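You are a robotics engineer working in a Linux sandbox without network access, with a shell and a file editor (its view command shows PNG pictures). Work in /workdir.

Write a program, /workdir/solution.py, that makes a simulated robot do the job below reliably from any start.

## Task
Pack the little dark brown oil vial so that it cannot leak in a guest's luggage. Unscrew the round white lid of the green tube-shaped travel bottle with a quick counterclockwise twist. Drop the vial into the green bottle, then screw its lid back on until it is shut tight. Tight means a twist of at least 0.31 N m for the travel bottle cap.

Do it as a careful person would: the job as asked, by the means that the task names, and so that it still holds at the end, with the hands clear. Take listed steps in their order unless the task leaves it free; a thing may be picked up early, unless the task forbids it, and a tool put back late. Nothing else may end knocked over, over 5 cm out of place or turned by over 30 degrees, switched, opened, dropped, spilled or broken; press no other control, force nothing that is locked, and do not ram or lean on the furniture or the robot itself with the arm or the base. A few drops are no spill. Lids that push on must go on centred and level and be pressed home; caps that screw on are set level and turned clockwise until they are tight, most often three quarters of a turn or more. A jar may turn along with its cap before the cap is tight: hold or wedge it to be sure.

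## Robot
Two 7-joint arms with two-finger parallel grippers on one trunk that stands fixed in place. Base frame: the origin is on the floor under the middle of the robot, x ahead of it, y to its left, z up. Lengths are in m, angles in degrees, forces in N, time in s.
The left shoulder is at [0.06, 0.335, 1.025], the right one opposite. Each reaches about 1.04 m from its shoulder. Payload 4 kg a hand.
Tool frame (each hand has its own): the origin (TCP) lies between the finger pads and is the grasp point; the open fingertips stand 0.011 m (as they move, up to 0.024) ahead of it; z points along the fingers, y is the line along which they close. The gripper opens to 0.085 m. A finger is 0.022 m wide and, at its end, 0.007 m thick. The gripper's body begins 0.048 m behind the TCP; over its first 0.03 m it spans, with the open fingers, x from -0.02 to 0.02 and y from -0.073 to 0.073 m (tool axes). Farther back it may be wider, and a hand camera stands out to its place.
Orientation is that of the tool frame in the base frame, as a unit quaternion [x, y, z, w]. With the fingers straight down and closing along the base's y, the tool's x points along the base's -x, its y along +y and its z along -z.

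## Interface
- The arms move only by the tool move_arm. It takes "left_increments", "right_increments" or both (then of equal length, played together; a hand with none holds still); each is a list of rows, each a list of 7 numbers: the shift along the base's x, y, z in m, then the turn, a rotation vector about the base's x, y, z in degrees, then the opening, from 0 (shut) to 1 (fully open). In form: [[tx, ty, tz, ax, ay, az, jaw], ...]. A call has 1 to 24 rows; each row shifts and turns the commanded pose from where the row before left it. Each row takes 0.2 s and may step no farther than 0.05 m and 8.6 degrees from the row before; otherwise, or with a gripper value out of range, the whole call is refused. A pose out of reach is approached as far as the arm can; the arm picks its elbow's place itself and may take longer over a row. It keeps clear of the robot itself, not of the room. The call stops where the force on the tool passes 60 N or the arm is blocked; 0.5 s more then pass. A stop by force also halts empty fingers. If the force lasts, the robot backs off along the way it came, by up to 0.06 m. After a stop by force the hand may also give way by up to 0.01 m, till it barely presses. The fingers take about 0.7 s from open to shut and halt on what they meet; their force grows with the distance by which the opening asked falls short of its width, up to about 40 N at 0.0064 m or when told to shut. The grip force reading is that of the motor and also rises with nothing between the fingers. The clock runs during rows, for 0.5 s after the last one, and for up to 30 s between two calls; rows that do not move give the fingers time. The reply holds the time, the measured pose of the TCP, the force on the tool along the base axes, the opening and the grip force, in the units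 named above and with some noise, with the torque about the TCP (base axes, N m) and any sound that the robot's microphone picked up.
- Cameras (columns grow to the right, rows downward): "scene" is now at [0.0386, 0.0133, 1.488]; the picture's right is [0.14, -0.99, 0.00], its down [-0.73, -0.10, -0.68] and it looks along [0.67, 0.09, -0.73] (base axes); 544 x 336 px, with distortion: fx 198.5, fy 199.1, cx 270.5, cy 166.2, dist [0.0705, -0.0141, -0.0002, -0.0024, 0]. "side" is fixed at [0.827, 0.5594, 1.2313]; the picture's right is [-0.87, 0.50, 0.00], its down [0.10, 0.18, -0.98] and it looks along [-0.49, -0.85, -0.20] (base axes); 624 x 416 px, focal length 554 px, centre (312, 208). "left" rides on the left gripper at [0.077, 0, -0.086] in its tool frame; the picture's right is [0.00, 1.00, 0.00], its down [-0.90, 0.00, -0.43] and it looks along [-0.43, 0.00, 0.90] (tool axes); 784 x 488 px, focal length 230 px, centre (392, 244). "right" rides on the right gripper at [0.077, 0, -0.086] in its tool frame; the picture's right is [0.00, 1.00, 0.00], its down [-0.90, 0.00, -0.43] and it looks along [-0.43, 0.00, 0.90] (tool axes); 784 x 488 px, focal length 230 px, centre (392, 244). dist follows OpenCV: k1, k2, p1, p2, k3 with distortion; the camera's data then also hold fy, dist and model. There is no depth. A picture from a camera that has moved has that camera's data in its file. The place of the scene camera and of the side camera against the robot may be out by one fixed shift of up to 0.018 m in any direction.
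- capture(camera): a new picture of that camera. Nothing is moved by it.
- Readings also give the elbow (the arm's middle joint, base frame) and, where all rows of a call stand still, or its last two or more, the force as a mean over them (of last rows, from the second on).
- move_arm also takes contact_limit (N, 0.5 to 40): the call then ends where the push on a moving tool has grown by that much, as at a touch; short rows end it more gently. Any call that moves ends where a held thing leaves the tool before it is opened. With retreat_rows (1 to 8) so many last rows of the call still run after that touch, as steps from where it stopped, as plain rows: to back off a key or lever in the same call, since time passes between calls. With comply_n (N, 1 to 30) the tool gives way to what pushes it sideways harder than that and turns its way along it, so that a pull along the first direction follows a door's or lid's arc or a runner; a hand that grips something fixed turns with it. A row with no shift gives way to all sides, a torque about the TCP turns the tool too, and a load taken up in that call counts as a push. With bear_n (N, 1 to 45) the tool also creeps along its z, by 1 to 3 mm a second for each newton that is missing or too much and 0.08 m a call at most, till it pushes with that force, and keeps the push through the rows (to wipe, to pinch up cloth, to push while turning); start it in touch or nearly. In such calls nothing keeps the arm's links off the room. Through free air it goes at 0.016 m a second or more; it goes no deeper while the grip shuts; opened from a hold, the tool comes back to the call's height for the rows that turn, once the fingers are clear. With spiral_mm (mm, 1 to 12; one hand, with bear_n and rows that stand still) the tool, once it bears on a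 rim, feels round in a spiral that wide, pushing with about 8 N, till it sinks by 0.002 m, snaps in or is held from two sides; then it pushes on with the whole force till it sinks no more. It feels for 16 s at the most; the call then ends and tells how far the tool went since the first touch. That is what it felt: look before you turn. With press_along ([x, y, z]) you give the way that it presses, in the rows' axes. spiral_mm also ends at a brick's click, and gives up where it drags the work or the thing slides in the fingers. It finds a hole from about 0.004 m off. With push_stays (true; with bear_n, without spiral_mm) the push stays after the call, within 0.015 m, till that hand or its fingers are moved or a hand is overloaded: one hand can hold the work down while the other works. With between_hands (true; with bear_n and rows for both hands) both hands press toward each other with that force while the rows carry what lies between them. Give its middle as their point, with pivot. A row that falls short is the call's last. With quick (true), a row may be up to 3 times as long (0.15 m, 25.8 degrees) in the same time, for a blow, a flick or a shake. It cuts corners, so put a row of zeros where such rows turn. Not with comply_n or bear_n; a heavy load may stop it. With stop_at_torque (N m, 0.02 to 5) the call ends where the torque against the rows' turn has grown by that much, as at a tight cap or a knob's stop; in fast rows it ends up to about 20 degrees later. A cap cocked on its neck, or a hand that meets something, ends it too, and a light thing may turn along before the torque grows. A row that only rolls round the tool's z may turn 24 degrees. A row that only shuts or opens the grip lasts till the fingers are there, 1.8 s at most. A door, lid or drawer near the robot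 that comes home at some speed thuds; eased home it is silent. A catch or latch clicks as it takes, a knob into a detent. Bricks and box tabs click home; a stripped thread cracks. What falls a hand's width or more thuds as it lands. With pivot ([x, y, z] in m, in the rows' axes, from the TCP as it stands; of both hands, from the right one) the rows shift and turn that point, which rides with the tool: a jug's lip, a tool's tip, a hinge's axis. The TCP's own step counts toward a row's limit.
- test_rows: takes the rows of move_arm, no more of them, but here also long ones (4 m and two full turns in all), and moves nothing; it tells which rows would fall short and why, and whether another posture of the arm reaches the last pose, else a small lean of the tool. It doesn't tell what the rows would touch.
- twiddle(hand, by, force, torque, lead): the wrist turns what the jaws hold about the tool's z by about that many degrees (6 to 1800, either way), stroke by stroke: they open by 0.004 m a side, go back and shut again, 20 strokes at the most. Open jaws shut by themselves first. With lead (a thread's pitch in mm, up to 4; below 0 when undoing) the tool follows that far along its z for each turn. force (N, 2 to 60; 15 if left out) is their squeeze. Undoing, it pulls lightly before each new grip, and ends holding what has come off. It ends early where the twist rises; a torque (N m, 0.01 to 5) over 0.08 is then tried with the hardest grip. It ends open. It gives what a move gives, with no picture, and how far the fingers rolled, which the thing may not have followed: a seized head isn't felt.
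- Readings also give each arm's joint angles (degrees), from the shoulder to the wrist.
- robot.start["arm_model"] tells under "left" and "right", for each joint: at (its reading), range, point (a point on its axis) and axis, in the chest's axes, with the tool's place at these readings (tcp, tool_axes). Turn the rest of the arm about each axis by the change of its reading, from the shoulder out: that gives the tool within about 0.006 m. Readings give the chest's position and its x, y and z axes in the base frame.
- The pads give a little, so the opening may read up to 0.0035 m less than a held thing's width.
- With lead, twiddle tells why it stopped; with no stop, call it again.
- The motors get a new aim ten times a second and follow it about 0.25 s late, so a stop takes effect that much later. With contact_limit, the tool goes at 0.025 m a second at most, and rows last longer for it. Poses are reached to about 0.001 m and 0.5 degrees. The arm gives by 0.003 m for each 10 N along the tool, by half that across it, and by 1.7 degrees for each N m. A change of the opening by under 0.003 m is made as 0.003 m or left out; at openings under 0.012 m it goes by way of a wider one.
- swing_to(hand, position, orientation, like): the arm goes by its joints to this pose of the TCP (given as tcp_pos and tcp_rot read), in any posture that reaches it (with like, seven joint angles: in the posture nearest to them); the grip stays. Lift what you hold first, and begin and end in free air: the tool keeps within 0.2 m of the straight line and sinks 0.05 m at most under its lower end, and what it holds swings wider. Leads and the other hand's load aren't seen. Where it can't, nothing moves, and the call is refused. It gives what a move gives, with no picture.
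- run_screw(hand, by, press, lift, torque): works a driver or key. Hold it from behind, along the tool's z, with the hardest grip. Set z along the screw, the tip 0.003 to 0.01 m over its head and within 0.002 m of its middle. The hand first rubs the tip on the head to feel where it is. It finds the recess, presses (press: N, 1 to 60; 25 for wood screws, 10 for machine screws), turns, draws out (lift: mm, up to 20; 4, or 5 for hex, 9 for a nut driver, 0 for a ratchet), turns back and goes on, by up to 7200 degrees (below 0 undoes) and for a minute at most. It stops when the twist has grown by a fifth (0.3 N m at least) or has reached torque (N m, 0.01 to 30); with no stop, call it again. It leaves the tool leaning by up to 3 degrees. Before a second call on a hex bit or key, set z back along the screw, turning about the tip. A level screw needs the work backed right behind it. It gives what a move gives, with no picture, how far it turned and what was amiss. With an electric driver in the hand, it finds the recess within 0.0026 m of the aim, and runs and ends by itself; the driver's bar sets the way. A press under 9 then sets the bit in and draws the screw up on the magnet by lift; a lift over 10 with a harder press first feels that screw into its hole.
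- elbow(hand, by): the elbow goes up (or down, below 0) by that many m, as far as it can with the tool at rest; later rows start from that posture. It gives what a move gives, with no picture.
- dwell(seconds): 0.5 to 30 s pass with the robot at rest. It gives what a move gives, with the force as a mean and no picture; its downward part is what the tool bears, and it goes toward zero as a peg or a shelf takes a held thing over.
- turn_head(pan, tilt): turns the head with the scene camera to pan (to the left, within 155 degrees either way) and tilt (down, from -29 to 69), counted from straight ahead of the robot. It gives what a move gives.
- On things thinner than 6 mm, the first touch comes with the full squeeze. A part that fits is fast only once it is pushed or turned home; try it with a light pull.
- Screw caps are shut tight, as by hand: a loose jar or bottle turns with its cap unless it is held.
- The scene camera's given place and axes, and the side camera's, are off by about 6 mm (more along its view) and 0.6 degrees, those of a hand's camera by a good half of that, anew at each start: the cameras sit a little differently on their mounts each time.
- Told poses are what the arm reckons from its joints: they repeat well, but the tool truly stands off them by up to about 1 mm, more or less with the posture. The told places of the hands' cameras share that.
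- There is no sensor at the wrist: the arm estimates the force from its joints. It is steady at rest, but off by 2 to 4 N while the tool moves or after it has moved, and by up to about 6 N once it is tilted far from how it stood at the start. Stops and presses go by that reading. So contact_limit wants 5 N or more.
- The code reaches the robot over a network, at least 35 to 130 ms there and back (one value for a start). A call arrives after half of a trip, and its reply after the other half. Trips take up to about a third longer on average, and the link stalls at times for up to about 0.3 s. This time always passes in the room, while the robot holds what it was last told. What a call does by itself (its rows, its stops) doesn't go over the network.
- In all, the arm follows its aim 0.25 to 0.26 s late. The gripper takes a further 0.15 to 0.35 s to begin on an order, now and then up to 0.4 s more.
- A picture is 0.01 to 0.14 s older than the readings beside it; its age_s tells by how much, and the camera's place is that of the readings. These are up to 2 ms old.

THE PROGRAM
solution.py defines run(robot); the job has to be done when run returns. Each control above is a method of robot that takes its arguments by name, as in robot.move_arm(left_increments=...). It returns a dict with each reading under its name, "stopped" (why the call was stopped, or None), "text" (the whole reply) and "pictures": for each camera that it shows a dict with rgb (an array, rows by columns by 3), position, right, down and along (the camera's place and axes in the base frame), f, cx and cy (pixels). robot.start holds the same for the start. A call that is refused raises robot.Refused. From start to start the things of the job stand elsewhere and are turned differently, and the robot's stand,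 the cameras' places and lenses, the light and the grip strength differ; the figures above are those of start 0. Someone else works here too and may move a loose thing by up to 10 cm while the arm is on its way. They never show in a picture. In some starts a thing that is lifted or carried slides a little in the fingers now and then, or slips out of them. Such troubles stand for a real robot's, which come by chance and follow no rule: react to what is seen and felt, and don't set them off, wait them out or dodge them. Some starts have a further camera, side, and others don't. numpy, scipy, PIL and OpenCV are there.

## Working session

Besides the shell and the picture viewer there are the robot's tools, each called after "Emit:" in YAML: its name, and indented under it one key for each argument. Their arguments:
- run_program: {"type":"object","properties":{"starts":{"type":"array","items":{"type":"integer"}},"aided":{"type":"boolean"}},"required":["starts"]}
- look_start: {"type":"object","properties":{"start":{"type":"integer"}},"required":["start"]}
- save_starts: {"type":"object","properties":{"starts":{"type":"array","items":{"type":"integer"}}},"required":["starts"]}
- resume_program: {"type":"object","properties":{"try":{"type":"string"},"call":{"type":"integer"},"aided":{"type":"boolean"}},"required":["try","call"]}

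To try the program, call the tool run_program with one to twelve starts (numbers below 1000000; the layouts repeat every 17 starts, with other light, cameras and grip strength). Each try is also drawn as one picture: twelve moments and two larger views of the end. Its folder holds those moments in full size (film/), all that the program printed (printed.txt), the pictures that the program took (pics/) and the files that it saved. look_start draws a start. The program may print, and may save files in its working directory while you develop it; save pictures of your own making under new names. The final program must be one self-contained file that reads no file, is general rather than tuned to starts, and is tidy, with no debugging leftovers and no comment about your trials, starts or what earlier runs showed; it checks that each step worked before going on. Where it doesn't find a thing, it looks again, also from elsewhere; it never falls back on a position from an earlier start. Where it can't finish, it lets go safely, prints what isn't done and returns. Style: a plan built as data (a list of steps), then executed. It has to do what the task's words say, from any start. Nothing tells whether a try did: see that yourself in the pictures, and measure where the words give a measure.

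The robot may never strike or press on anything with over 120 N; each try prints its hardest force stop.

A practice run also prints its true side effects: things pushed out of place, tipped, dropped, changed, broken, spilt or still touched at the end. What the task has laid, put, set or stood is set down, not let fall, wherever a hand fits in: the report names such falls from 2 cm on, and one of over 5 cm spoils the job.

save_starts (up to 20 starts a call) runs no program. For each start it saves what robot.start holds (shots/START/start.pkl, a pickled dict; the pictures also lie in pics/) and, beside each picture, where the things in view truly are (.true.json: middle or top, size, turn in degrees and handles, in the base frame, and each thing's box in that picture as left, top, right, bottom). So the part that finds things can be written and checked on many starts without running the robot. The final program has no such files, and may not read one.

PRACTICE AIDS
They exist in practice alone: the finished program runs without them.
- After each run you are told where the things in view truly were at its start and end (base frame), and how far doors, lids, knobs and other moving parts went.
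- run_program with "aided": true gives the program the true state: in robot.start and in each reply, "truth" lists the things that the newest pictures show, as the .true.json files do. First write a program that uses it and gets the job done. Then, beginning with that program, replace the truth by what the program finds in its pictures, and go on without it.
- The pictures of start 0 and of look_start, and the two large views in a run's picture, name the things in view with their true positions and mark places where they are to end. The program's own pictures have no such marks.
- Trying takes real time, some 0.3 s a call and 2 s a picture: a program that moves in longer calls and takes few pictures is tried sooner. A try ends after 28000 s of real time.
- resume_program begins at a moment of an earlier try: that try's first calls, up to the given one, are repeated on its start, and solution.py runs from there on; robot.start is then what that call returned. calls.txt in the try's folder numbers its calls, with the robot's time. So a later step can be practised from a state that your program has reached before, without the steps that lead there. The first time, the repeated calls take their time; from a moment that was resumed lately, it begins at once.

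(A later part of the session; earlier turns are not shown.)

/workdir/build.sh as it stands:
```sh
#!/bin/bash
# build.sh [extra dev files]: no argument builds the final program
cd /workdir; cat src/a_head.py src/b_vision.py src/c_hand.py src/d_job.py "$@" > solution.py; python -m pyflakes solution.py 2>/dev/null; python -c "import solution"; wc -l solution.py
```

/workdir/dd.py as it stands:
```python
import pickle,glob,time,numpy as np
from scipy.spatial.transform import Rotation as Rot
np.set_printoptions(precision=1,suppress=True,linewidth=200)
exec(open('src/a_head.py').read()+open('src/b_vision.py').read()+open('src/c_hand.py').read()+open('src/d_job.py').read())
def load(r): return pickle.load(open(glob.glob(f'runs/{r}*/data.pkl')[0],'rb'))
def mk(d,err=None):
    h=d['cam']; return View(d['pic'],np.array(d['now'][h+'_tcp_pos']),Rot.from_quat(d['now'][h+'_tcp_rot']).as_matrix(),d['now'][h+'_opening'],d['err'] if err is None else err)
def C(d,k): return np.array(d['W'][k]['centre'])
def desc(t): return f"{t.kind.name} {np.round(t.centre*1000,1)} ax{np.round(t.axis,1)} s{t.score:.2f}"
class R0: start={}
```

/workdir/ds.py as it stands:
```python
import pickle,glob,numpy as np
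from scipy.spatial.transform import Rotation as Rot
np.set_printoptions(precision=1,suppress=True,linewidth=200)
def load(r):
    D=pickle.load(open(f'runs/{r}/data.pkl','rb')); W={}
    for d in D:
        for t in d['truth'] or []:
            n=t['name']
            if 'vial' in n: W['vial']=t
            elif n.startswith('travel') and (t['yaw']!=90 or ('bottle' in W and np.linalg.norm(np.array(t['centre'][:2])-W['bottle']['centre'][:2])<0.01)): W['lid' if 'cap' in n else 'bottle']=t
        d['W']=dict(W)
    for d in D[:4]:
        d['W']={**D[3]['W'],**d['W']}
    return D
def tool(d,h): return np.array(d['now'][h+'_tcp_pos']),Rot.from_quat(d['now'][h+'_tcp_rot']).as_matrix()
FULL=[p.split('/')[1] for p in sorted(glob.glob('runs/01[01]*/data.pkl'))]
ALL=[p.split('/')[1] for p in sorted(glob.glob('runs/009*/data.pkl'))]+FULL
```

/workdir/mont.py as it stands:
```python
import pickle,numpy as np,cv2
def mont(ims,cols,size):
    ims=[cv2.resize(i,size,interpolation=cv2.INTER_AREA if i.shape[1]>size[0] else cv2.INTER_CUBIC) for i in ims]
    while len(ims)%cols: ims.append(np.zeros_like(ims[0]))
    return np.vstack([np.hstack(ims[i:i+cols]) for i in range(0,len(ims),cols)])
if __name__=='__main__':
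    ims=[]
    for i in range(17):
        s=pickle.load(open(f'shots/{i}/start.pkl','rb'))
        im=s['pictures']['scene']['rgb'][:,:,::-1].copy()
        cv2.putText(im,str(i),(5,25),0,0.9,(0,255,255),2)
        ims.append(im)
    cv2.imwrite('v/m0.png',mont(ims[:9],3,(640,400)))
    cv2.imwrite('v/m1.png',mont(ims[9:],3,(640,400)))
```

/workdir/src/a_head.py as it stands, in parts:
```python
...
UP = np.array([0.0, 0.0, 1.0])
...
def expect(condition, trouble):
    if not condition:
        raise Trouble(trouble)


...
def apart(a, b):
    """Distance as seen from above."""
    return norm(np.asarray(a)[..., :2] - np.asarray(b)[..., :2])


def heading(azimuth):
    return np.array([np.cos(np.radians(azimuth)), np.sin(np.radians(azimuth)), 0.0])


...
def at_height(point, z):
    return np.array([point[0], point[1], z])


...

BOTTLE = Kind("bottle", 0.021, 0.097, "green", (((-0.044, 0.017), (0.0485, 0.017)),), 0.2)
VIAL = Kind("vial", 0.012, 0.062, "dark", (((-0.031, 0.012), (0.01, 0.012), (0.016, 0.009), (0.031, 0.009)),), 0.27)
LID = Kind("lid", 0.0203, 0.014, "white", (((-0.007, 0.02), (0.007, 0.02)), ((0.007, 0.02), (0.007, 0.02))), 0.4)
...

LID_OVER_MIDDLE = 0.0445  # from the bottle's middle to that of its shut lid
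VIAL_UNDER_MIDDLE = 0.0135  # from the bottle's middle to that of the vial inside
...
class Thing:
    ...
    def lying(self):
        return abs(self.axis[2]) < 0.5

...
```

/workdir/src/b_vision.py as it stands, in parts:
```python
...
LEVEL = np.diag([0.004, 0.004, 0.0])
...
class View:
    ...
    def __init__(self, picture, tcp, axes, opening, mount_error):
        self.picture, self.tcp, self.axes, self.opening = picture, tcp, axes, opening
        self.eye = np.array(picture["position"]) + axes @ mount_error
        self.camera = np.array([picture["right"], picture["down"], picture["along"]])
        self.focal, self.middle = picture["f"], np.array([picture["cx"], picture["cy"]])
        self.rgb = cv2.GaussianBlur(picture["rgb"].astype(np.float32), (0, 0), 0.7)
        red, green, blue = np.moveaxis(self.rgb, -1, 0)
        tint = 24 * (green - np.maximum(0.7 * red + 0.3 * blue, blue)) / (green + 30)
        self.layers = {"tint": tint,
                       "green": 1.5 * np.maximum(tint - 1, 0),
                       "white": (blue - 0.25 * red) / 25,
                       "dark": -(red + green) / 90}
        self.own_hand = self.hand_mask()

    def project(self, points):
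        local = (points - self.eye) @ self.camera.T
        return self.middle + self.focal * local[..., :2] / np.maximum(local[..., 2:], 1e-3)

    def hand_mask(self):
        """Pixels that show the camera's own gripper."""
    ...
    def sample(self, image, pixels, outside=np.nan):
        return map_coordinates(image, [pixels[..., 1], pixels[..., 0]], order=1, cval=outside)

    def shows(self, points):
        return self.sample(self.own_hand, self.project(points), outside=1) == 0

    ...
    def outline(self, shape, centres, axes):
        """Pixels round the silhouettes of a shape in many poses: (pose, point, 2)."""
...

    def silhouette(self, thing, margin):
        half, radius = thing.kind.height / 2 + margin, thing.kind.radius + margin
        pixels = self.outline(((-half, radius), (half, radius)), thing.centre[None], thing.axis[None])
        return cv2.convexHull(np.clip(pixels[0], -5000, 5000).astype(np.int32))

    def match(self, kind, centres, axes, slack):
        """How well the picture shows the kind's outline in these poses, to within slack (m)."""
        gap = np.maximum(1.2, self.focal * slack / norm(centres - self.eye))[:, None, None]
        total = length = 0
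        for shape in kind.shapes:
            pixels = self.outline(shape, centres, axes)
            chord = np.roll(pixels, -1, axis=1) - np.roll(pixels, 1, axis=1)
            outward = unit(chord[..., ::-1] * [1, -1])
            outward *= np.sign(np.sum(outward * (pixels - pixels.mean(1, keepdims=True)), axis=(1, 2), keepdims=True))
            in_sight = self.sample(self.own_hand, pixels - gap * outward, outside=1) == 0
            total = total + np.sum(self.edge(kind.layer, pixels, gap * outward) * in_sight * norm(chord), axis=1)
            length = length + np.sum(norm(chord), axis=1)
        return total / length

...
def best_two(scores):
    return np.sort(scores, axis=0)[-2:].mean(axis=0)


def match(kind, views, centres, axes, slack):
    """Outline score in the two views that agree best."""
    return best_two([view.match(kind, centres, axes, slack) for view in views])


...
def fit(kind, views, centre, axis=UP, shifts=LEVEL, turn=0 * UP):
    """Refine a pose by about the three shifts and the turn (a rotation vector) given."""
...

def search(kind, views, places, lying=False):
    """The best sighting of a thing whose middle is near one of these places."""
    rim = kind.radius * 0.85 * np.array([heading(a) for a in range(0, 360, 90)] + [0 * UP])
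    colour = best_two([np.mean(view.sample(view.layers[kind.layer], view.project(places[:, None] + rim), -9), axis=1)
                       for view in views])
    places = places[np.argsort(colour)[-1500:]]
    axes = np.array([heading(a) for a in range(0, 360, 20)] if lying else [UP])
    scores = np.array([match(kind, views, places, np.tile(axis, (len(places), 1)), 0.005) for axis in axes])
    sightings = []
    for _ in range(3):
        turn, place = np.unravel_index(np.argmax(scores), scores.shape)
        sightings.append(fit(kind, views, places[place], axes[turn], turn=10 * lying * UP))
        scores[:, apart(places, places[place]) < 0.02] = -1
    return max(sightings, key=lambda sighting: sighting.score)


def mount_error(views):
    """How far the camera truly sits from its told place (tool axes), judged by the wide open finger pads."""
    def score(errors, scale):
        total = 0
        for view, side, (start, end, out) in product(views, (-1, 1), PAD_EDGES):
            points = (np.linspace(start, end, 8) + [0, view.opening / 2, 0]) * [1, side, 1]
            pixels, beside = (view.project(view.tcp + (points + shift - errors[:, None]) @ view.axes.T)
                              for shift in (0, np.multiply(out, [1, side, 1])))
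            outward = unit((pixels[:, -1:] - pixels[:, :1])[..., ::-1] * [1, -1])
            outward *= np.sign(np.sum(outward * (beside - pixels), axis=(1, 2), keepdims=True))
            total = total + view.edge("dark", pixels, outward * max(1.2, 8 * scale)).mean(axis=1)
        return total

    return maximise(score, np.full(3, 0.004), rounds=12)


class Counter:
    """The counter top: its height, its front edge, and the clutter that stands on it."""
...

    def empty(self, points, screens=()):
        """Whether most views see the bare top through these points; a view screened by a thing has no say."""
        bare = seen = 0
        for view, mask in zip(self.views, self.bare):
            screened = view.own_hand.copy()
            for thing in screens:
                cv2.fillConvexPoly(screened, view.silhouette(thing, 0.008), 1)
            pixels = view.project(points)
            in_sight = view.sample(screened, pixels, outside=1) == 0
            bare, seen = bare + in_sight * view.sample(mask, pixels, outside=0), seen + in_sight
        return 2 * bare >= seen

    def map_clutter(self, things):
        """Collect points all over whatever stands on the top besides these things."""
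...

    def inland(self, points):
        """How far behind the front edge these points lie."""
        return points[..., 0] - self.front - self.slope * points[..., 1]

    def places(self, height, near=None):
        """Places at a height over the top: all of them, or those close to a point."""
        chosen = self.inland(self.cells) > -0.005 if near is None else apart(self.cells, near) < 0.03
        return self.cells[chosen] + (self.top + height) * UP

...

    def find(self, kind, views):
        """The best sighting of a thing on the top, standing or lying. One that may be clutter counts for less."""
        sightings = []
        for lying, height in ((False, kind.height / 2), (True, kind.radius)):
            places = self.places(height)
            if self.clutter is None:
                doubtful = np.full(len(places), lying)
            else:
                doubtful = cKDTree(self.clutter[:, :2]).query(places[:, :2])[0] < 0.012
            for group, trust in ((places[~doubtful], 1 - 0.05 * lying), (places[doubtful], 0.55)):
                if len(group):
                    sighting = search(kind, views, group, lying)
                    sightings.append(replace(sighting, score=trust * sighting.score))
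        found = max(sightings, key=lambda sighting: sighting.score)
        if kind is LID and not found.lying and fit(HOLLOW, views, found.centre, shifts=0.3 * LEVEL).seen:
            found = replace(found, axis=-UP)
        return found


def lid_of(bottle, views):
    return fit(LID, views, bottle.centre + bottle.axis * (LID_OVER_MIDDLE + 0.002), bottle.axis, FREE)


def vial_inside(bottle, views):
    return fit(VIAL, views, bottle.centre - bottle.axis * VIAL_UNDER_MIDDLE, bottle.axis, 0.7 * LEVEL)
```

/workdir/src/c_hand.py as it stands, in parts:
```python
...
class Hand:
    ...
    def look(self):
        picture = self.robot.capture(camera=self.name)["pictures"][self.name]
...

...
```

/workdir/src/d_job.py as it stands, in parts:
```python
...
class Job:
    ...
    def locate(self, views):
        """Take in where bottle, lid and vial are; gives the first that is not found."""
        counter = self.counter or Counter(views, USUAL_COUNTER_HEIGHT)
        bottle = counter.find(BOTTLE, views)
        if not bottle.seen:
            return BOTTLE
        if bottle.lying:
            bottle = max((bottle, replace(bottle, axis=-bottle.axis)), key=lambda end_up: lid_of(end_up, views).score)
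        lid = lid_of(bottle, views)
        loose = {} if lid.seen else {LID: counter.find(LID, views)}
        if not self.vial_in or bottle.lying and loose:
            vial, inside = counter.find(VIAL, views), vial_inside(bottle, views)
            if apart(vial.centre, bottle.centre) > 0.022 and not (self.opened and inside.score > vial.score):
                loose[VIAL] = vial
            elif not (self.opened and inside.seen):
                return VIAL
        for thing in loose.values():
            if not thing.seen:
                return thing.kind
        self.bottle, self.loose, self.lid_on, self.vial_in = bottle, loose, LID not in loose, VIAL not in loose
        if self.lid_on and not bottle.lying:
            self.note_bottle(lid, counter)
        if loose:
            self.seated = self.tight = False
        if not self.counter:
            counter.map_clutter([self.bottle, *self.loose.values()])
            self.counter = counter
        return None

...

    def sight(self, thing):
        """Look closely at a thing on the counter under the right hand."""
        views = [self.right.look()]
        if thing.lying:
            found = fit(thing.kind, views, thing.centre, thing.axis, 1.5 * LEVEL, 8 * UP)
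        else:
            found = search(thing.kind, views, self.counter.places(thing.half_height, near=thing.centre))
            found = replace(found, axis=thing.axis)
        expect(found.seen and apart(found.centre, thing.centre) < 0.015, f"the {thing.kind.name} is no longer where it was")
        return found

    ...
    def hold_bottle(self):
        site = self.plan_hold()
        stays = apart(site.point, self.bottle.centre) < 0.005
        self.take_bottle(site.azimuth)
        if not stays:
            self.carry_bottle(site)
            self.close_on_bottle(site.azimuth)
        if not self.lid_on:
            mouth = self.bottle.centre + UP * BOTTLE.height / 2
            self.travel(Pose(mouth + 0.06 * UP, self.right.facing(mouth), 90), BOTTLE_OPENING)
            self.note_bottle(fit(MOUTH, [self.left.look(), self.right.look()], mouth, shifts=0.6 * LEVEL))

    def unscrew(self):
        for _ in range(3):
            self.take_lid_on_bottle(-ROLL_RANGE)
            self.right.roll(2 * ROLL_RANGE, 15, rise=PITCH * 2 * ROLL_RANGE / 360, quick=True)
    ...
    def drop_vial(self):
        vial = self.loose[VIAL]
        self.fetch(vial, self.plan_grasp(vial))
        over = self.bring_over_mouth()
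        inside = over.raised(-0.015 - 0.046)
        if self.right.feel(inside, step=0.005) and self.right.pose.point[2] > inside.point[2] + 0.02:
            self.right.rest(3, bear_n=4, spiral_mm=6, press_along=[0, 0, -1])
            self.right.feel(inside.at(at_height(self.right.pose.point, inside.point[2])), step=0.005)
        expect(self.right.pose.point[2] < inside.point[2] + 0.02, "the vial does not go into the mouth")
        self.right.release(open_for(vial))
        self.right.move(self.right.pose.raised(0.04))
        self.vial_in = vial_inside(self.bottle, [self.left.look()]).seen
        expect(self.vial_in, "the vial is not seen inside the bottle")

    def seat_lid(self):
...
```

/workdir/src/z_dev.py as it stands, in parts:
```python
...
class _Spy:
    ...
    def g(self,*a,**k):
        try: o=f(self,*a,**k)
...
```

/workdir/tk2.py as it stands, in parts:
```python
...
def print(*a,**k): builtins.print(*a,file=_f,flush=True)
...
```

```bash
cd /workdir && sed -i 's/^LID_OVER_MIDDLE = 0.0445/LID_OVER_MIDDLE = 0.0455/' src/a_head.py && cat > t11.py <<'E'
from dd import *
from mont import mont
ims=[]
for r in ['015_start42','015_start41','014_start38','015_start45']:
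    D=load(r); L=[d for d in D if d['tag'].startswith('check')][:3]
    row=[];row2=[]
    for d in L:
        v=mk(d); c=v.project(C(d,'bottle')); x,y=int(c[0]),int(c[1]); h=45
        def crop(im): return cv2.resize(cv2.copyMakeBorder(im,h,h,h,h,0)[y:y+2*h,x:x+2*h],(240,240),interpolation=cv2.INTER_CUBIC)
        ims.append(crop(d['pic']['rgb'][:,:,::-1].copy()))
        t=v.layers['tint']; g=np.clip(128+t*32,0,255).astype(np.uint8); ims.append(crop(cv2.merge([g,g,g])))
        print(r,d['cam'],v.match(BOTTLE,C(d,'bottle')[None],UP[None],0.002),v.match(LID,C(d,'lid')[None],UP[None],0.002),np.round(t[y-12:y+13:4,x],1))
cv2.imwrite('v/m.png',mont(ims,6,(240,240)))
E
sed -i 's/precision=1/precision=2/' dd.py; python t11.py
```

```text
015_start42 left [0.28] [0.65] [ 1.7  2.9  1.1  0.3 -0.5 -0.7 -0.7]
015_start42 right [0.04] [0.65] [-0.3 -0.8 -1.1 -0.8  0.9  2.4  1.8]
015_start42 right [0.14] [0.62] [ 0.4 -0.5 -1.  -0.6  1.6 -0.4 -1.7]
015_start41 left [0.07] [0.33] [ 3.1  2.7  2.3  1.  -0.3 -0.9 -0.5]Traceback (most recent call last):
  File "/workdir/t11.py", line 12, in <module>
    print(r,d['cam'],v.match(BOTTLE,C(d,'bottle')[None],UP[None],0.002),v.match(LID,C(d,'lid')[None],UP[None],0.002),np.round(t[y-12:y+13:4,x],1))
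                                                                                                                              ~^^^^^^^^^^^^^^^
IndexError: index 787 is out of bounds for axis 1 with size 784
```

View /workdir/v/m.png

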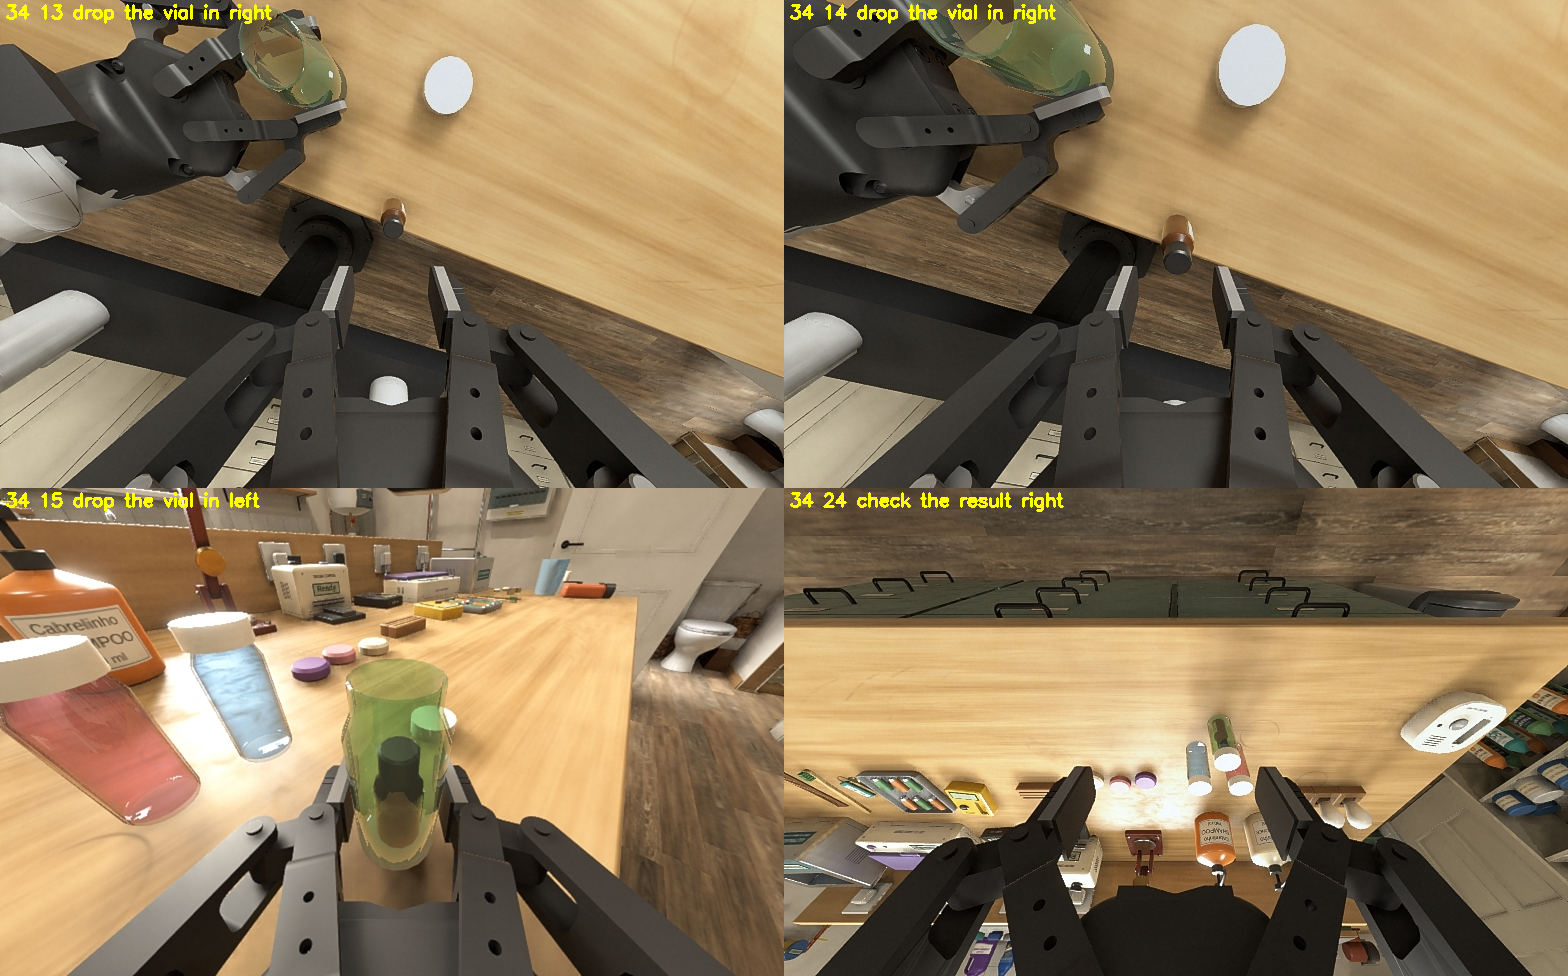

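```bash
cd /workdir && sed -i 's/x,y=int(c\[0\]),int(c\[1\])/x,y=int(np.clip(c[0],0,783)),int(np.clip(c[1],0,487))/' t11.py && python t11.py
```

```text
015_start42 left [0.28] [0.65] [ 1.7  2.9  1.1  0.3 -0.5 -0.7 -0.7]
015_start42 right [0.04] [0.65] [-0.3 -0.8 -1.1 -0.8  0.9  2.4  1.8]
015_start42 right [0.14] [0.62] [ 0.4 -0.5 -1.  -0.6  1.6 -0.4 -1.7]
015_start41 left [0.07] [0.33] [ 3.1  2.7  2.3  1.  -0.3 -0.9 -0.5]
015_start41 right [0.04] [0.] [ 2.5  0.  -1.6 -1.3 -0.8 -0.2  1.1]
015_start41 right [0.1] [0.65] [ 1.6 -0.3 -1.7 -1.1 -0.6 -0.3  0.8]
014_start38 left [0.21] [0.4] [-0.6  0.6  0.5 -0.2 -1.   0.8  0.6]
014_start38 right [0.] [0.] [-0.4 -0.3 -0.3 -0.5 -0.1 -0.3 -0.1]
014_start38 right [0.2] [0.43] [3.  1.2 0.8 0.5 0.9 1.7 2.9]
015_start45 left [0.32] [0.56] [ 2.6  0.8 -0.1 -0.4 -0.5  1.2  1. ]
015_start45 right [0.1] [0.39] [ 0.   0.2  0.6 -0.5  0.2  1.6  2.2]
015_start45 right [0.07] [0.7] [ 1.1 -0.4 -0.3  0.  -0.4 -1.4 -1.2]
```

View /workdir/v/m.png

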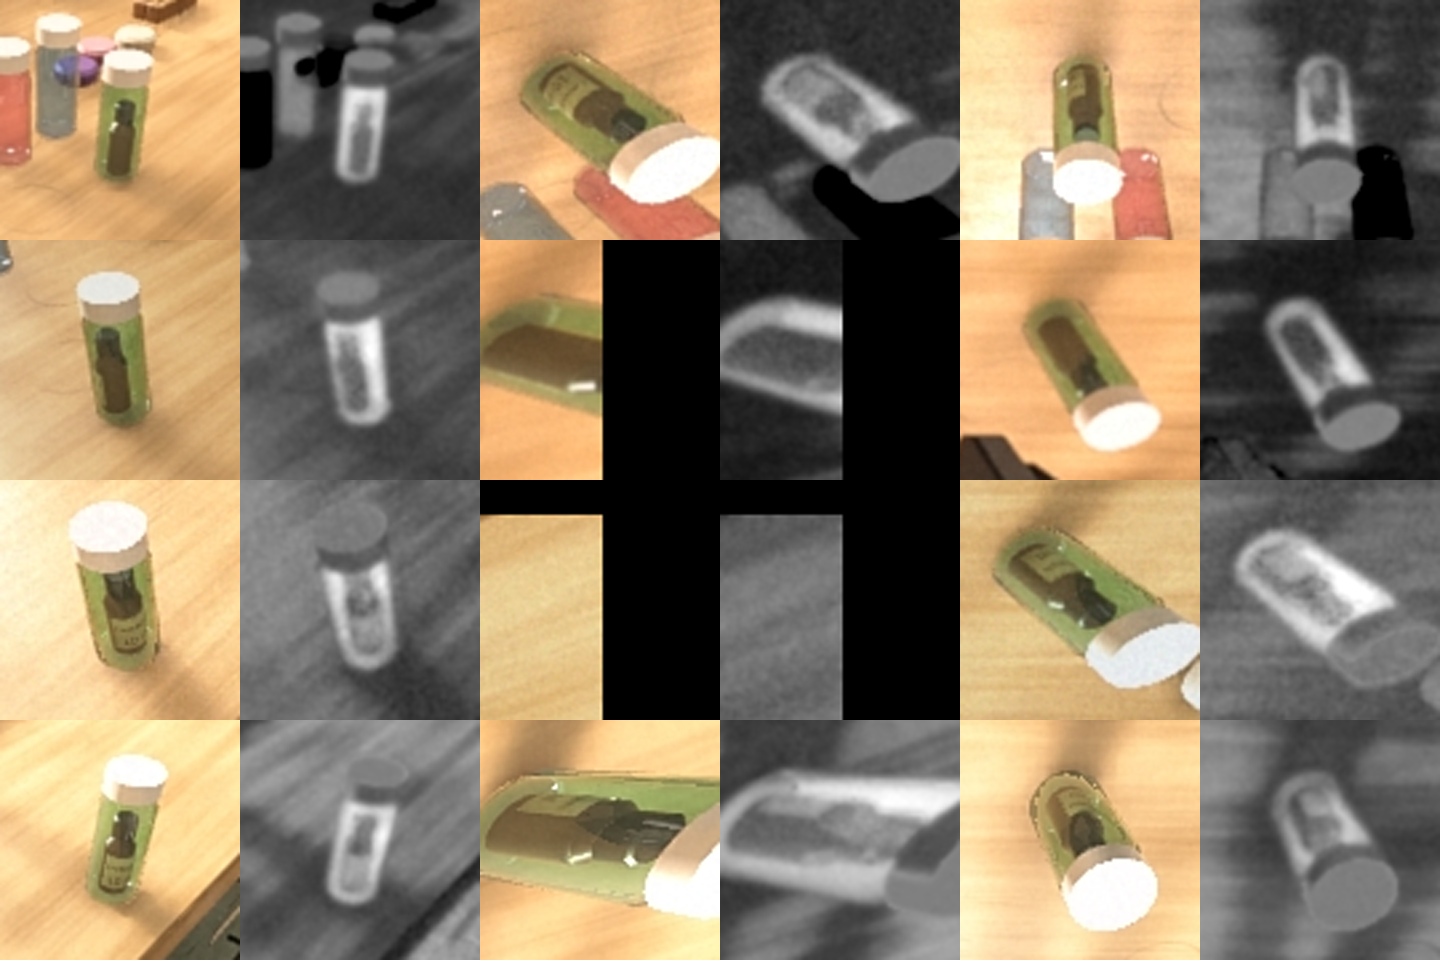

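```bash
cd /workdir && nproc && cat > sv.py <<'E'
# gather the survey picture triples of all runs
from dd import *
import ds
out=[]
for r in ds.ALL:
    D=ds.load(r); g=lambda t,c:[d for d in D if d['tag']==t and d['cam'][0]==c][0]
    z=np.zeros(3); E={'right':mount_error([mk(g(t,'r'),z) for t in 'AB']),'left':mount_error([mk(g('A','l'),z)])}
    T=[dict(d,err=E[d['cam']]) for d in (g('A','l'),g('A','r'),g('B','r'))]; out.append((r+' first',T,T[0]['W']))
for f in sorted(glob.glob('runs/01[3-9]*/data.pkl')):
    D=pickle.load(open(f,'rb')); r=f.split('/')[1]
    out.append((r+' first',D[3:6],D[5]['W'])); L=[d for d in D if d['tag'].startswith('check')][:3]
    out.append((r+' last',L,L[-1]['W']))
pickle.dump(out,open('surveys.pkl','wb')); print(len(out))
E
python sv.py; cat > t12.py <<'E'
from dd import *
from multiprocessing import Pool
cv2.setNumThreads(1)
SV=pickle.load(open('surveys.pkl','rb'))
def close(t,k): return cv2.morphologyEx(t,cv2.MORPH_CLOSE,np.ones((k,k),np.uint8))
VAR={'old':lambda t:1.5*np.maximum(t-1,0),
 'c15_1':lambda t:1.5*np.maximum(close(t,15)-1,0),
 'c15_.3':lambda t:1.5*np.maximum(close(t,15)-.3,0),
 'cr21_.3':lambda t:close(1.5*np.maximum(t-.3,0),21),
 'gate':lambda t:close(np.maximum(t+.5,0)*np.clip(cv2.dilate(t,np.ones((21,21),np.uint8))-1,0,1.5),15),
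 'gate2':lambda t:np.maximum(t+1,0)*np.clip(cv2.dilate(cv2.blur(t,(3,3)),np.ones((25,25),np.uint8))-1,0,1),
}
def one(s):
    name,T,W=s; V=[mk(d) for d in T]; c=Counter(V,0.86); b=np.array(W['bottle']['centre']); o=[]
    for k,f in VAR.items():
        for v in V: v.layers['green']=f(v.layers['tint']).astype(np.float32)
        P=c.places(.0485); t=search(BOTTLE,V,P[apart(P,b)<.03]); fs=search(BOTTLE,V,P[apart(P,b)>.05])
        P=c.places(.021); fl=search(BOTTLE,V,P,True)
        o.append((t.score,fs.score,fl.score,apart(t.centre,b)*1000))
    return o
if __name__=='__main__':
    R=np.array(Pool().map(one,SV)); last=np.array(['last' in s[0] for s in SV])
    for i,k in enumerate(VAR):
        r=R[:,i]; print(k,'true first',np.percentile(r[~last,0],[0,50]),'last',np.percentile(r[last,0],[0,50]),'false stand',np.percentile(r[:,1],[50,90,100]),'lying',np.percentile(r[:,2],[50,100]),'min ratio',(r[:,0]/r[:,1:3].max(1)).min().round(2),'err',np.percentile(r[:,3],[50,100]))
E
time OMP_NUM_THREADS=1 python t12.py
```

```text
2
51
old true first [0.21 0.39] last [0.2  0.35] false stand [0.18 0.22 0.25] lying [0.34 0.48] min ratio 0.88 err [2.03 8.73]
c15_1 true first [0.21 0.4 ] last [0.2  0.36] false stand [0.18 0.22 0.25] lying [0.35 0.49] min ratio 0.86 err [2.07 7.58]
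c15_.3 true first [0.32 0.44] last [0.32 0.41] false stand [0.23 0.25 0.27] lying [0.39 0.52] min ratio 0.91 err [1.98 5.2 ]
cr21_.3 true first [0.3  0.44] last [0.31 0.41] false stand [0.23 0.25 0.27] lying [0.39 0.52] min ratio 0.91 err [2.16 7.6 ]
gate true first [0.37 0.49] last [0.35 0.44] false stand [0.25 0.27 0.29] lying [0.42 0.54] min ratio 0.91 err [2.31 7.35]
gate2 true first [0.34 0.45] last [0.31 0.42] false stand [0.24 0.26 0.3 ] lying [0.36 0.49] min ratio 1.0 err [2.22 8.68]
real	3m54.436s
user	7m4.172s
sys	0m0.573s
```

```bash
cd /workdir && cat > t12.py <<'E'
from dd import *
from multiprocessing import Pool
cv2.setNumThreads(1)
SV=pickle.load(open('surveys.pkl','rb'))
def close(t,k): return cv2.morphologyEx(t,cv2.MORPH_CLOSE,np.ones((k,k),np.uint8))
VAR={'r.3':lambda t:1.5*np.maximum(t-.3,0),
 'r0':lambda t:1.5*np.maximum(t,0),
 'c15_.3':lambda t:1.5*np.maximum(close(t,15)-.3,0),
}
def tot(t,V): return sum(v.match(t.kind,t.centre[None],t.axis[None],0.002)[0] for v in V)
def one(s):
    name,T,W=s; V=[mk(d) for d in T]; c=Counter(V,0.86); b=np.array(W['bottle']['centre']); o=[]
    for k,f in VAR.items():
        for v in V: v.layers['green']=f(v.layers['tint']).astype(np.float32)
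        P=c.places(.0485); t=search(BOTTLE,V,P); 
        fl=search(BOTTLE,V,c.places(.021),True)
        for v in V: cv2.fillConvexPoly(v.layers['green'],v.silhouette(Thing(BOTTLE,b,UP),0.006),0)
        fs=search(BOTTLE,V,P)
        for v in V: v.layers['green']=f(v.layers['tint']).astype(np.float32)
        o.append((t.score,fs.score,fl.score,apart(t.centre,b)*1000,tot(t,V)/tot(fl,V)))
    return o
if __name__=='__main__':
    R=np.array(Pool().map(one,SV)); last=np.array(['last' in s[0] for s in SV])
    for i,k in enumerate(VAR):
        r=R[:,i]; print(k,'true first',np.percentile(r[~last,0],[0,50]),'last',np.percentile(r[last,0],[0,50]),'absent',np.percentile(r[:,1],[50,90,100]),'lying',np.percentile(r[:,2],[50,100]),'min ratio',(r[:,0]/r[:,2]).min().round(2),'sum ratio',np.percentile(r[:,4],[0,10,50]),'err',np.percentile(r[:,3],[50,100]))
E
time OMP_NUM_THREADS=1 python t12.py
```

```text
r.3 true first [0.33 0.44] last [0.29 0.38] absent [0.14 0.18 0.22] lying [0.38 0.51] min ratio 0.9 sum ratio [0.87 1.06 1.32] err [1.97 6.92]
r0 true first [0.36 0.45] last [0.31 0.4 ] absent [0.16 0.27 0.32] lying [0.39 0.53] min ratio 0.87 sum ratio [0.8  1.03 1.35] err [2.24 7.67]
c15_.3 true first [0.32 0.44] last [0.32 0.41] absent [0.13 0.19 0.23] lying [0.39 0.52] min ratio 0.91 sum ratio [0.9  1.03 1.28] err [1.98 5.2 ]
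real	2m5.509s
user	3m47.090s
sys	0m0.552s
```

```bash
cd /workdir && python - <<'E'
p='src/b_vision.py'; s=open(p).read()
s=s.replace("np.maximum(tint - 1, 0)","np.maximum(tint - 0.3, 0)")
s=s.replace('''    def find(self, kind, views):
        """The best sighting of a thing on the top, standing or lying. One that may be clutter counts for less."""
''','''    def sightings(self, kind, views):
        """The best sightings of a thing on the top, standing and lying. What may be clutter counts for less."""
''')
s=s.replace('''        found = max(sightings, key=lambda sighting: sighting.score)
        if kind is LID''','''        return sightings

    def find(self, kind, views):
        found = max(self.sightings(kind, views), key=lambda sighting: sighting.score)
        if kind is LID''')
s=s.replace('''        return found


def lid_of''','''        return found

    def find_bottle(self, views):
        """The bottle, and the sighting of a lid on it, which hides part of the green and so counts in its favour."""
        bottles = self.sightings(BOTTLE, views)
        bottles += [replace(bottle, axis=-bottle.axis) for bottle in bottles if bottle.lying]
        return max(((bottle, lid_of(bottle, views)) for bottle in bottles),
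                   key=lambda pair: pair[0].score * (1 + pair[1].seen * pair[1].score))


def lid_of''')
open(p,'w').write(s)
p='src/d_job.py'; s=open(p).read()
s=s.replace("bottle = counter.find(BOTTLE, views)","bottle, lid = counter.find_bottle(views)")
s=s.replace("""        if bottle.lying:
            bottle = max((bottle, replace(bottle, axis=-bottle.axis)), key=lambda end_up: lid_of(end_up, views).score)
        lid = lid_of(bottle, views)
""","")
open(p,'w').write(s)
p='src/a_head.py'; s=open(p).read()
s=s.replace("(0.0485, 0.017)),), 0.2)","(0.0485, 0.017)),), 0.23)")
open(p,'w').write(s)
E
cat > t13.py <<'E'
from dd import *
from multiprocessing import Pool
cv2.setNumThreads(1)
SV=pickle.load(open('surveys.pkl','rb'))
def tot(t,V): return sum(v.match(t.kind,t.centre[None],t.axis[None],0.002)[0] for v in V)
def one(s):
    name,T,W=s; V=[mk(d) for d in T]; c=Counter(V,0.86); b=np.array(W['bottle']['centre']); v=np.array(W['vial']['centre'])
    c.map_clutter([Thing(BOTTLE,b,UP),Thing(VIAL,v,UP)])
    B,L=c.find_bottle(V); S=c.sightings(VIAL,V); inside=vial_inside(Thing(BOTTLE,at_height(L.centre,.9085),UP),V); fl=c.find(LID,V)
    return f"{name[4:]:18} B{B.score:.2f} {'LYING' if B.lying else ''} e{apart(B.centre,b)*1000:.0f} L{L.score:.2f} | V "+' '.join(f"{t.score:.2f}/{tot(t,V):.1f}@{apart(t.centre,v)*1000:.0f}" for t in S)+f" in{inside.score:.2f} | falseL {fl.score:.2f} {fl.centre[:2]} {fl.lying:d}"
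if __name__=='__main__':
    print('\n'.join(Pool().map(one,SV[8:])))
E
time OMP_NUM_THREADS=1 python t13.py
```

```text
start25 first      B0.48  e3 L0.64 | V 0.57/1.4@4 0.09/0.3@501 0.38/0.9@17 0.23/1.2@296 in0.23 | falseL 0.38 [ 0.88 -0.01] 1
start26 first      B0.33  e2 L0.69 | V 0.62/1.7@2 0.15/0.7@368 0.37/0.7@629 0.23/1.1@374 in0.20 | falseL 0.33 [ 0.8  -0.21] 0
start27 first      B0.42  e3 L0.68 | V 0.56/1.6@2 0.12/0.4@432 0.41/1.2@281 0.28/1.2@420 in0.16 | falseL 0.31 [ 0.83 -0.47] 0
start28 first      B0.42  e1 L0.67 | V 0.55/1.5@1 0.15/0.7@180 0.40/0.9@517 0.23/1.0@519 in0.20 | falseL 0.47 [ 0.82 -0.22] 1
start29 first      B0.42  e4 L0.68 | V 0.55/1.4@4 0.10/0.4@757 0.42/0.9@18 0.24/0.9@333 in0.17 | falseL 0.46 [ 0.94 -0.01] 0
start30 first      B0.43  e0 L0.70 | V 0.47/1.3@2 0.14/0.6@203 0.35/1.0@279 0.23/1.1@389 in0.19 | falseL 0.36 [0.64 0.36] 1
start31 first      B0.49  e2 L0.71 | V 0.64/1.9@2 0.12/0.4@718 0.39/0.9@18 0.26/1.3@390 in0.17 | falseL 0.34 [0.68 0.3 ] 1
start32 first      B0.45  e2 L0.69 | V 0.61/1.8@2 0.14/0.7@274 0.37/0.8@22 0.24/1.3@215 in0.18 | falseL 0.39 [0.64 0.36] 1
start33 first      B0.46  e2 L0.70 | V 0.61/1.7@0 0.14/0.6@258 0.43/1.1@382 0.27/1.3@517 in0.20 | falseL 0.40 [0.88 0.05] 1
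start34 first      B0.48  e3 L0.69 | V 0.58/1.6@2 0.11/0.4@481 0.34/0.9@299 0.26/1.2@527 in0.15 | falseL 0.36 [0.69 0.36] 1
start34 last       B0.46  e4 L0.70 | V 0.41/1.0@3 0.10/0.4@279 0.35/1.0@274 0.27/1.3@590 in0.40 | falseL 0.37 [0.84 0.05] 1
start35 first      B0.47  e2 L0.65 | V 0.57/1.5@0 0.11/0.5@315 0.35/1.0@163 0.25/1.0@507 in0.27 | falseL 0.38 [0.86 0.05] 1
start35 last       B0.45  e3 L0.65 | V 0.38/1.1@2 0.16/0.7@129 0.34/0.9@218 0.24/0.9@417 in0.40 | falseL 0.41 [0.86 0.05] 1
start36 first      B0.47  e1 L0.63 | V 0.58/1.6@1 0.11/0.5@337 0.36/0.8@554 0.27/1.3@349 in0.17 | falseL 0.32 [ 0.79 -0.1 ] 0
start36 last       B0.46  e2 L0.62 | V 0.39/1.1@1 0.11/0.5@456 0.35/0.8@726 0.27/1.2@469 in0.42 | falseL 0.33 [ 0.8 -0.1] 0
start37 first      B0.42  e1 L0.71 | V 0.64/1.7@3 0.11/0.4@659 0.40/1.0@24 0.24/1.2@409 in0.25 | falseL 0.33 [ 0.82 -0.3 ] 1
start37 last       B0.37  e1 L0.71 | V 0.35/1.0@2 0.09/0.3@497 0.34/0.9@647 0.24/1.2@496 in0.34 | falseL 0.36 [ 0.79 -0.02] 1
start38 first      B0.33  e2 L0.52 | V 0.54/1.4@4 0.08/0.3@369 0.33/0.8@189 0.23/0.9@519 in0.19 | falseL 0.28 [ 0.83 -0.1 ] 0
start38 last       B0.29  e1 L0.51 | V 0.41/0.8@2 0.08/0.3@307 0.34/0.8@410 0.23/0.9@782 in0.37 | falseL 0.28 [ 0.83 -0.1 ] 0
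start39 first      B0.46  e5 L0.57 | V 0.63/1.8@3 0.10/0.4@212 0.39/1.0@20 0.25/1.1@386 in0.21 | falseL 0.29 [ 0.86 -0.45] 0
start39 last       B0.44  e4 L0.56 | V 0.41/1.0@4 0.13/0.6@151 0.33/1.0@238 0.25/1.1@579 in0.44 | falseL 0.29 [ 0.86 -0.45] 0
start40 first      B0.43  e1 L0.69 | V 0.48/1.2@1 0.13/0.6@148 0.33/0.9@313 0.25/1.2@602 in0.18 | falseL 0.45 [ 0.89 -0.6 ] 0
start40 last       B0.42  e2 L0.71 | V 0.33/1.0@1 0.14/0.6@167 0.41/1.1@490 0.26/1.3@658 in0.33 | falseL 0.37 [0.82 0.05] 1
start41 first      B0.41  e3 L0.60 | V 0.58/1.6@0 0.15/0.7@284 0.37/1.0@152 0.25/1.0@436 in0.22 | falseL 0.35 [0.75 0.41] 1
start41 last       B0.31  e4 L0.60 | V 0.42/1.0@3 0.14/0.7@268 0.37/1.0@344 0.25/1.0@696 in0.40 | falseL 0.35 [0.75 0.41] 1
start42 first      B0.43  e1 L0.69 | V 0.63/1.8@1 0.10/0.4@730 0.41/0.9@20 0.26/1.4@294 in0.25 | falseL 0.47 [ 0.9  -0.01] 0
start42 last       B0.32  e1 L0.68 | V 0.48/1.2@0 0.09/0.3@544 0.32/0.8@19 0.27/1.4@400 in0.46 | falseL 0.48 [ 0.89 -0.64] 0
start43 first      B0.38  e3 L0.58 | V 0.49/1.1@6 0.11/0.5@360 0.34/0.7@28 0.24/1.1@379 in0.19 | falseL 0.35 [0.91 0.28] 1
start43 last       B0.32  e1 L0.60 | V 0.34/0.7@11 0.10/0.5@559 0.31/0.9@439 0.24/1.1@573 in0.33 | falseL 0.35 [0.91 0.28] 1
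start44 first      B0.38  e2 L0.63 | V 0.59/1.7@3 0.14/0.5@431 0.38/1.0@632 0.26/1.2@438 in0.20 | falseL 0.46 [0.88 0.06] 0
start44 last       B0.35  e2 L0.62 | V 0.36/0.7@4 0.13/0.5@336 0.36/0.9@822 0.26/1.1@604 in0.39 | falseL 0.38 [0.87 0.06] 1
start45 first      B0.39  e1 L0.64 | V 0.60/1.6@2 0.11/0.5@364 0.37/1.1@231 0.28/1.2@516 in0.20 | falseL 0.33 [0.86 0.04] 1
start45 last       B0.36  e2 L0.65 | V 0.40/1.1@4 0.12/0.5@447 0.36/1.1@298 0.27/1.2@613 in0.39 | falseL 0.33 [0.86 0.04] 1
start46 first      B0.49  e1 L0.66 | V 0.62/1.8@3 0.12/0.5@316 0.42/1.0@10 0.27/1.4@338 in0.23 | falseL 0.41 [ 0.93 -0.01] 1
start46 last       B0.41  e2 L0.64 | V 0.45/1.2@2 0.11/0.5@431 0.37/0.9@295 0.28/1.4@453 in0.48 | falseL 0.37 [0.95 0.08] 0
start47 first      B0.41  e3 L0.68 | V 0.55/1.6@1 0.15/0.6@203 0.29/0.9@276 0.25/1.3@535 in0.22 | falseL 0.37 [0.8  0.05] 1
start47 last       B0.38  e3 L0.70 | V 0.29/0.7@2 0.13/0.6@178 0.42/1.3@468 0.26/1.4@634 in0.33 | falseL 0.37 [0.8  0.05] 1
start48 first      B0.48  e2 L0.68 | V 0.60/1.7@2 0.11/0.4@449 0.38/0.8@21 0.25/1.3@253 in0.19 | falseL 0.34 [0.68 0.3 ] 1
start48 last       B0.45  e2 L0.69 | V 0.44/1.2@1 0.11/0.4@229 0.36/0.9@301 0.25/1.3@488 in0.43 | falseL 0.34 [0.68 0.3 ] 1
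start49 first      B0.42  e2 L0.65 | V 0.61/1.5@4 0.17/0.7@279 0.39/0.9@19 0.26/1.0@376 in0.24 | falseL 0.34 [0.93 0.29] 1
start49 last       B0.39  e4 L0.66 | V 0.38/1.0@3 0.17/0.7@242 0.29/0.8@258 0.25/1.0@570 in0.39 | falseL 0.32 [0.64 0.36] 1
start50 first      B0.44  e1 L0.70 | V 0.54/1.2@3 0.14/0.5@270 0.33/0.7@32 0.23/0.9@398 in0.17 | falseL 0.44 [0.89 0.05] 0
start50 last       B0.37  e7 L0.69 | V 0.36/0.9@2 0.14/0.5@143 0.28/0.7@435 0.23/0.9@464 in0.36 | falseL 0.43 [0.89 0.05] 0
real	3m2.684s
user	5m24.881s
sys	0m1.207s
```

```bash
cd /workdir && python - <<'E'
p='src/b_vision.py'; s=open(p).read()
s=s.replace("self.own_hand = self.hand_mask()","self.hidden = self.hand_mask()").replace("self.own_hand","self.hidden")
old=s[s.index("    def silhouette(self"):s.index("    def match(self, kind")]
s=s.replace(old,'''    def hide(self, thing, margin=0.008):
        """Disregard the pixels of this thing from now on."""
        half, radius = thing.kind.height / 2 + margin, thing.kind.radius + margin
        pixels = self.outline(((-half, radius), (half, radius)), thing.centre[None], thing.axis[None])
        cv2.fillConvexPoly(self.hidden, cv2.convexHull(np.clip(pixels[0], -5000, 5000).astype(np.int32)), 1)

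''')
old=s[s.index("def search(kind"):s.index("def mount_error")]
s=s.replace(old,'''def search(kind, views, places, lying=False, earlier=()):
    """The best sighting of a thing whose middle is near one of these places.

    What earlier views showed there already is some look-alike, and is discounted.
    """
    def look_alike(centres, axes, slack):
        return 0.8 * np.maximum(match(kind, earlier, centres, axes, slack), 0) if earlier else np.zeros(len(centres))

    def colour(seen_in):
        rims = places[:, None] + kind.radius * 0.85 * np.array([heading(a) for a in range(0, 360, 90)] + [0 * UP])
        return best_two([np.mean(view.sample(view.layers[kind.layer], view.project(rims), -9), axis=1) for view in seen_in])

    places = places[np.argsort(colour(views))[-1500:]]
    axes = [np.tile(axis, (len(places), 1)) for axis in ([heading(a) for a in range(0, 360, 20)] if lying else [UP])]
    scores = np.array([match(kind, views, places, axis, 0.005) - look_alike(places, axis, 0.005) for axis in axes])
    sightings = []
    for _ in range(3):
        turn, place = np.unravel_index(np.argmax(scores), scores.shape)
        found = fit(kind, views, places[place], axes[turn][0], turn=10 * lying * UP)
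        sightings.append(replace(found, score=found.score - look_alike(found.centre[None], found.axis[None], 0.002)[0]))
        scores[:, apart(places, places[place]) < 0.02] = -1
    return max(sightings, key=lambda sighting: sighting.score)


''')
old=s[s.index("    def empty(self, points"):s.index("    def inland(self")]
s=s.replace(old,'''    def empty(self, points):
        """Whether most of the views that have these points in sight see the bare top through them."""
        bare = sum(view.shows(points) * view.sample(mask, view.project(points), outside=0)
                   for view, mask in zip(self.views, self.bare))
        return 2 * bare >= sum(view.shows(points).astype(int) for view in self.views)

    def map_clutter(self, things):
        """Collect points all over whatever stands on the top besides these things."""
        for view, thing in product(self.views, things):
            view.hide(thing)
        levels = self.cells + (self.top + np.arange(0, 0.13, 0.01))[:, None, None, None] * UP
        filled = np.cumprod(~self.empty(levels), axis=0).astype(bool)
        feet = filled[0] & (self.inland(self.cells) > 0.02)
        for thing in things:
            feet &= apart(self.cells, thing.centre) > 0.045
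        self.clutter = levels[filled & binary_opening(feet, np.ones((3, 3)))]

''')
old=s[s.index("    def sightings(self"):s.index("    def find(self")]
s=s.replace(old,'''    def sightings(self, kind, views):
        """The best sightings of a thing standing and lying; till the clutter is known, the latter is doubted."""
        earlier, trust = ((), 0.55) if self.clutter is None else (self.views, 0.95)
        lying = search(kind, views, self.places(kind.radius), True, earlier)
        return [search(kind, views, self.places(kind.height / 2), False, earlier), replace(lying, score=trust * lying.score)]

''')
open(p,'w').write(s)
p='src/d_job.py'; s=open(p).read()
s=s.replace("""        self.vial_in = vial_inside(self.bottle, [self.left.look()]).seen
        expect(self.vial_in, "the vial is not seen inside the bottle")
""","""        self.look_for_vial_inside()
""")
s=s.replace("""    def sight(self, thing):""","""    def look_for_vial_inside(self):
        self.vial_in = vial_inside(self.bottle, [self.left.look()]).seen
        expect(self.vial_in, "the vial is not seen inside the bottle")

    def sight(self, thing):""")
s=s.replace("""shifts=0.6 * LEVEL))

    def unscrew""","""shifts=0.6 * LEVEL))
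        if self.vial_in:
            self.look_for_vial_inside()

    def unscrew""")
open(p,'w').write(s)
E
./build.sh src/z_dev.py
cat > t13.py <<'E'
from dd import *
from multiprocessing import Pool
cv2.setNumThreads(1)
SV=pickle.load(open('surveys.pkl','rb'))
def one(i):
    name,T,W=SV[i]; j=Job(R0); j.locate([mk(d) for d in SV[i-1][1]]); c=j.counter; V=[mk(d) for d in T]; b=np.array(W['bottle']['centre']); v=np.array(W['vial']['centre']); t0=time.time()
    B,L=c.find_bottle(V); S=c.sightings(VIAL,V); fl=c.find(LID,V)
    return f"{name[4:]:18} B{B.score:.2f} {'LYING' if B.lying else ''} e{apart(B.centre,b)*1000:.0f} L{L.score:.2f} | V "+' '.join(f"{t.score:.2f}@{apart(t.centre,v)*1000:.0f}" for t in S)+f" | falseL {fl.score:.2f} {fl.centre[:2]} {fl.lying:d} {time.time()-t0:.1f}s"
if __name__=='__main__':
    print('\n'.join(Pool().map(one,[i for i,s in enumerate(SV) if 'last' in s[0]])))
E
time OMP_NUM_THREADS=1 python t13.py
```

```text
1192 solution.py
start34 last       B0.46  e4 L0.70 | V 0.41@3 0.25@23 | falseL 0.27 [ 0.79 -0.19] 0 6.7s
start35 last       B0.45  e3 L0.65 | V 0.38@2 0.24@24 | falseL 0.25 [ 0.72 -0.17] 1 6.9s
start36 last       B0.46  e2 L0.62 | V 0.39@1 0.28@24 | falseL 0.26 [ 0.8 -0.1] 0 7.1s
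start37 last       B0.37  e1 L0.71 | V 0.35@2 0.25@9 | falseL 0.27 [ 0.62 -0.16] 1 6.7s
start38 last       B0.29  e1 L0.51 | V 0.41@2 0.08@894 | falseL 0.24 [0.65 0.35] 0 6.8s
start39 last       B0.44  e4 L0.56 | V 0.41@4 0.25@14 | falseL 0.28 [0.94 0.11] 0 6.9s
start40 last       B0.42  e2 L0.71 | V 0.33@1 0.23@10 | falseL 0.25 [ 0.65 -0.16] 0 7.0s
start41 last       B0.31  e4 L0.60 | V 0.42@3 0.29@28 | falseL 0.26 [0.78 0.24] 0 6.9s
start42 last       B0.32  e1 L0.68 | V 0.48@0 0.31@19 | falseL 0.25 [0.77 0.02] 0 6.8s
start43 last       B0.32  e1 L0.60 | V 0.34@11 0.21@12 | falseL 0.24 [0.59 0.02] 1 7.0s
start44 last       B0.35  e2 L0.62 | V 0.36@4 0.23@10 | falseL 0.21 [0.58 0.19] 1 6.7s
start45 last       B0.35  e2 L0.65 | V 0.40@4 0.27@10 | falseL 0.21 [ 0.64 -0.13] 0 7.0s
start46 last       B0.41  e2 L0.64 | V 0.45@2 0.14@281 | falseL 0.24 [0.76 0.07] 1 6.9s
start47 last       B0.38  e3 L0.70 | V 0.29@2 0.25@11 | falseL 0.25 [ 0.58 -0.19] 0 6.7s
start48 last       B0.45  e2 L0.69 | V 0.44@1 0.22@3 | falseL 0.25 [0.8  0.04] 1 6.4s
start49 last       B0.39  e4 L0.66 | V 0.38@3 0.22@7 | falseL 0.25 [ 0.74 -0.21] 0 6.9s
start50 last       B0.37  e7 L0.69 | V 0.36@2 0.23@7 | falseL 0.25 [ 0.76 -0.17] 0 6.6s
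real	1m28.032s
user	2m44.110s
sys	0m1.297s
```

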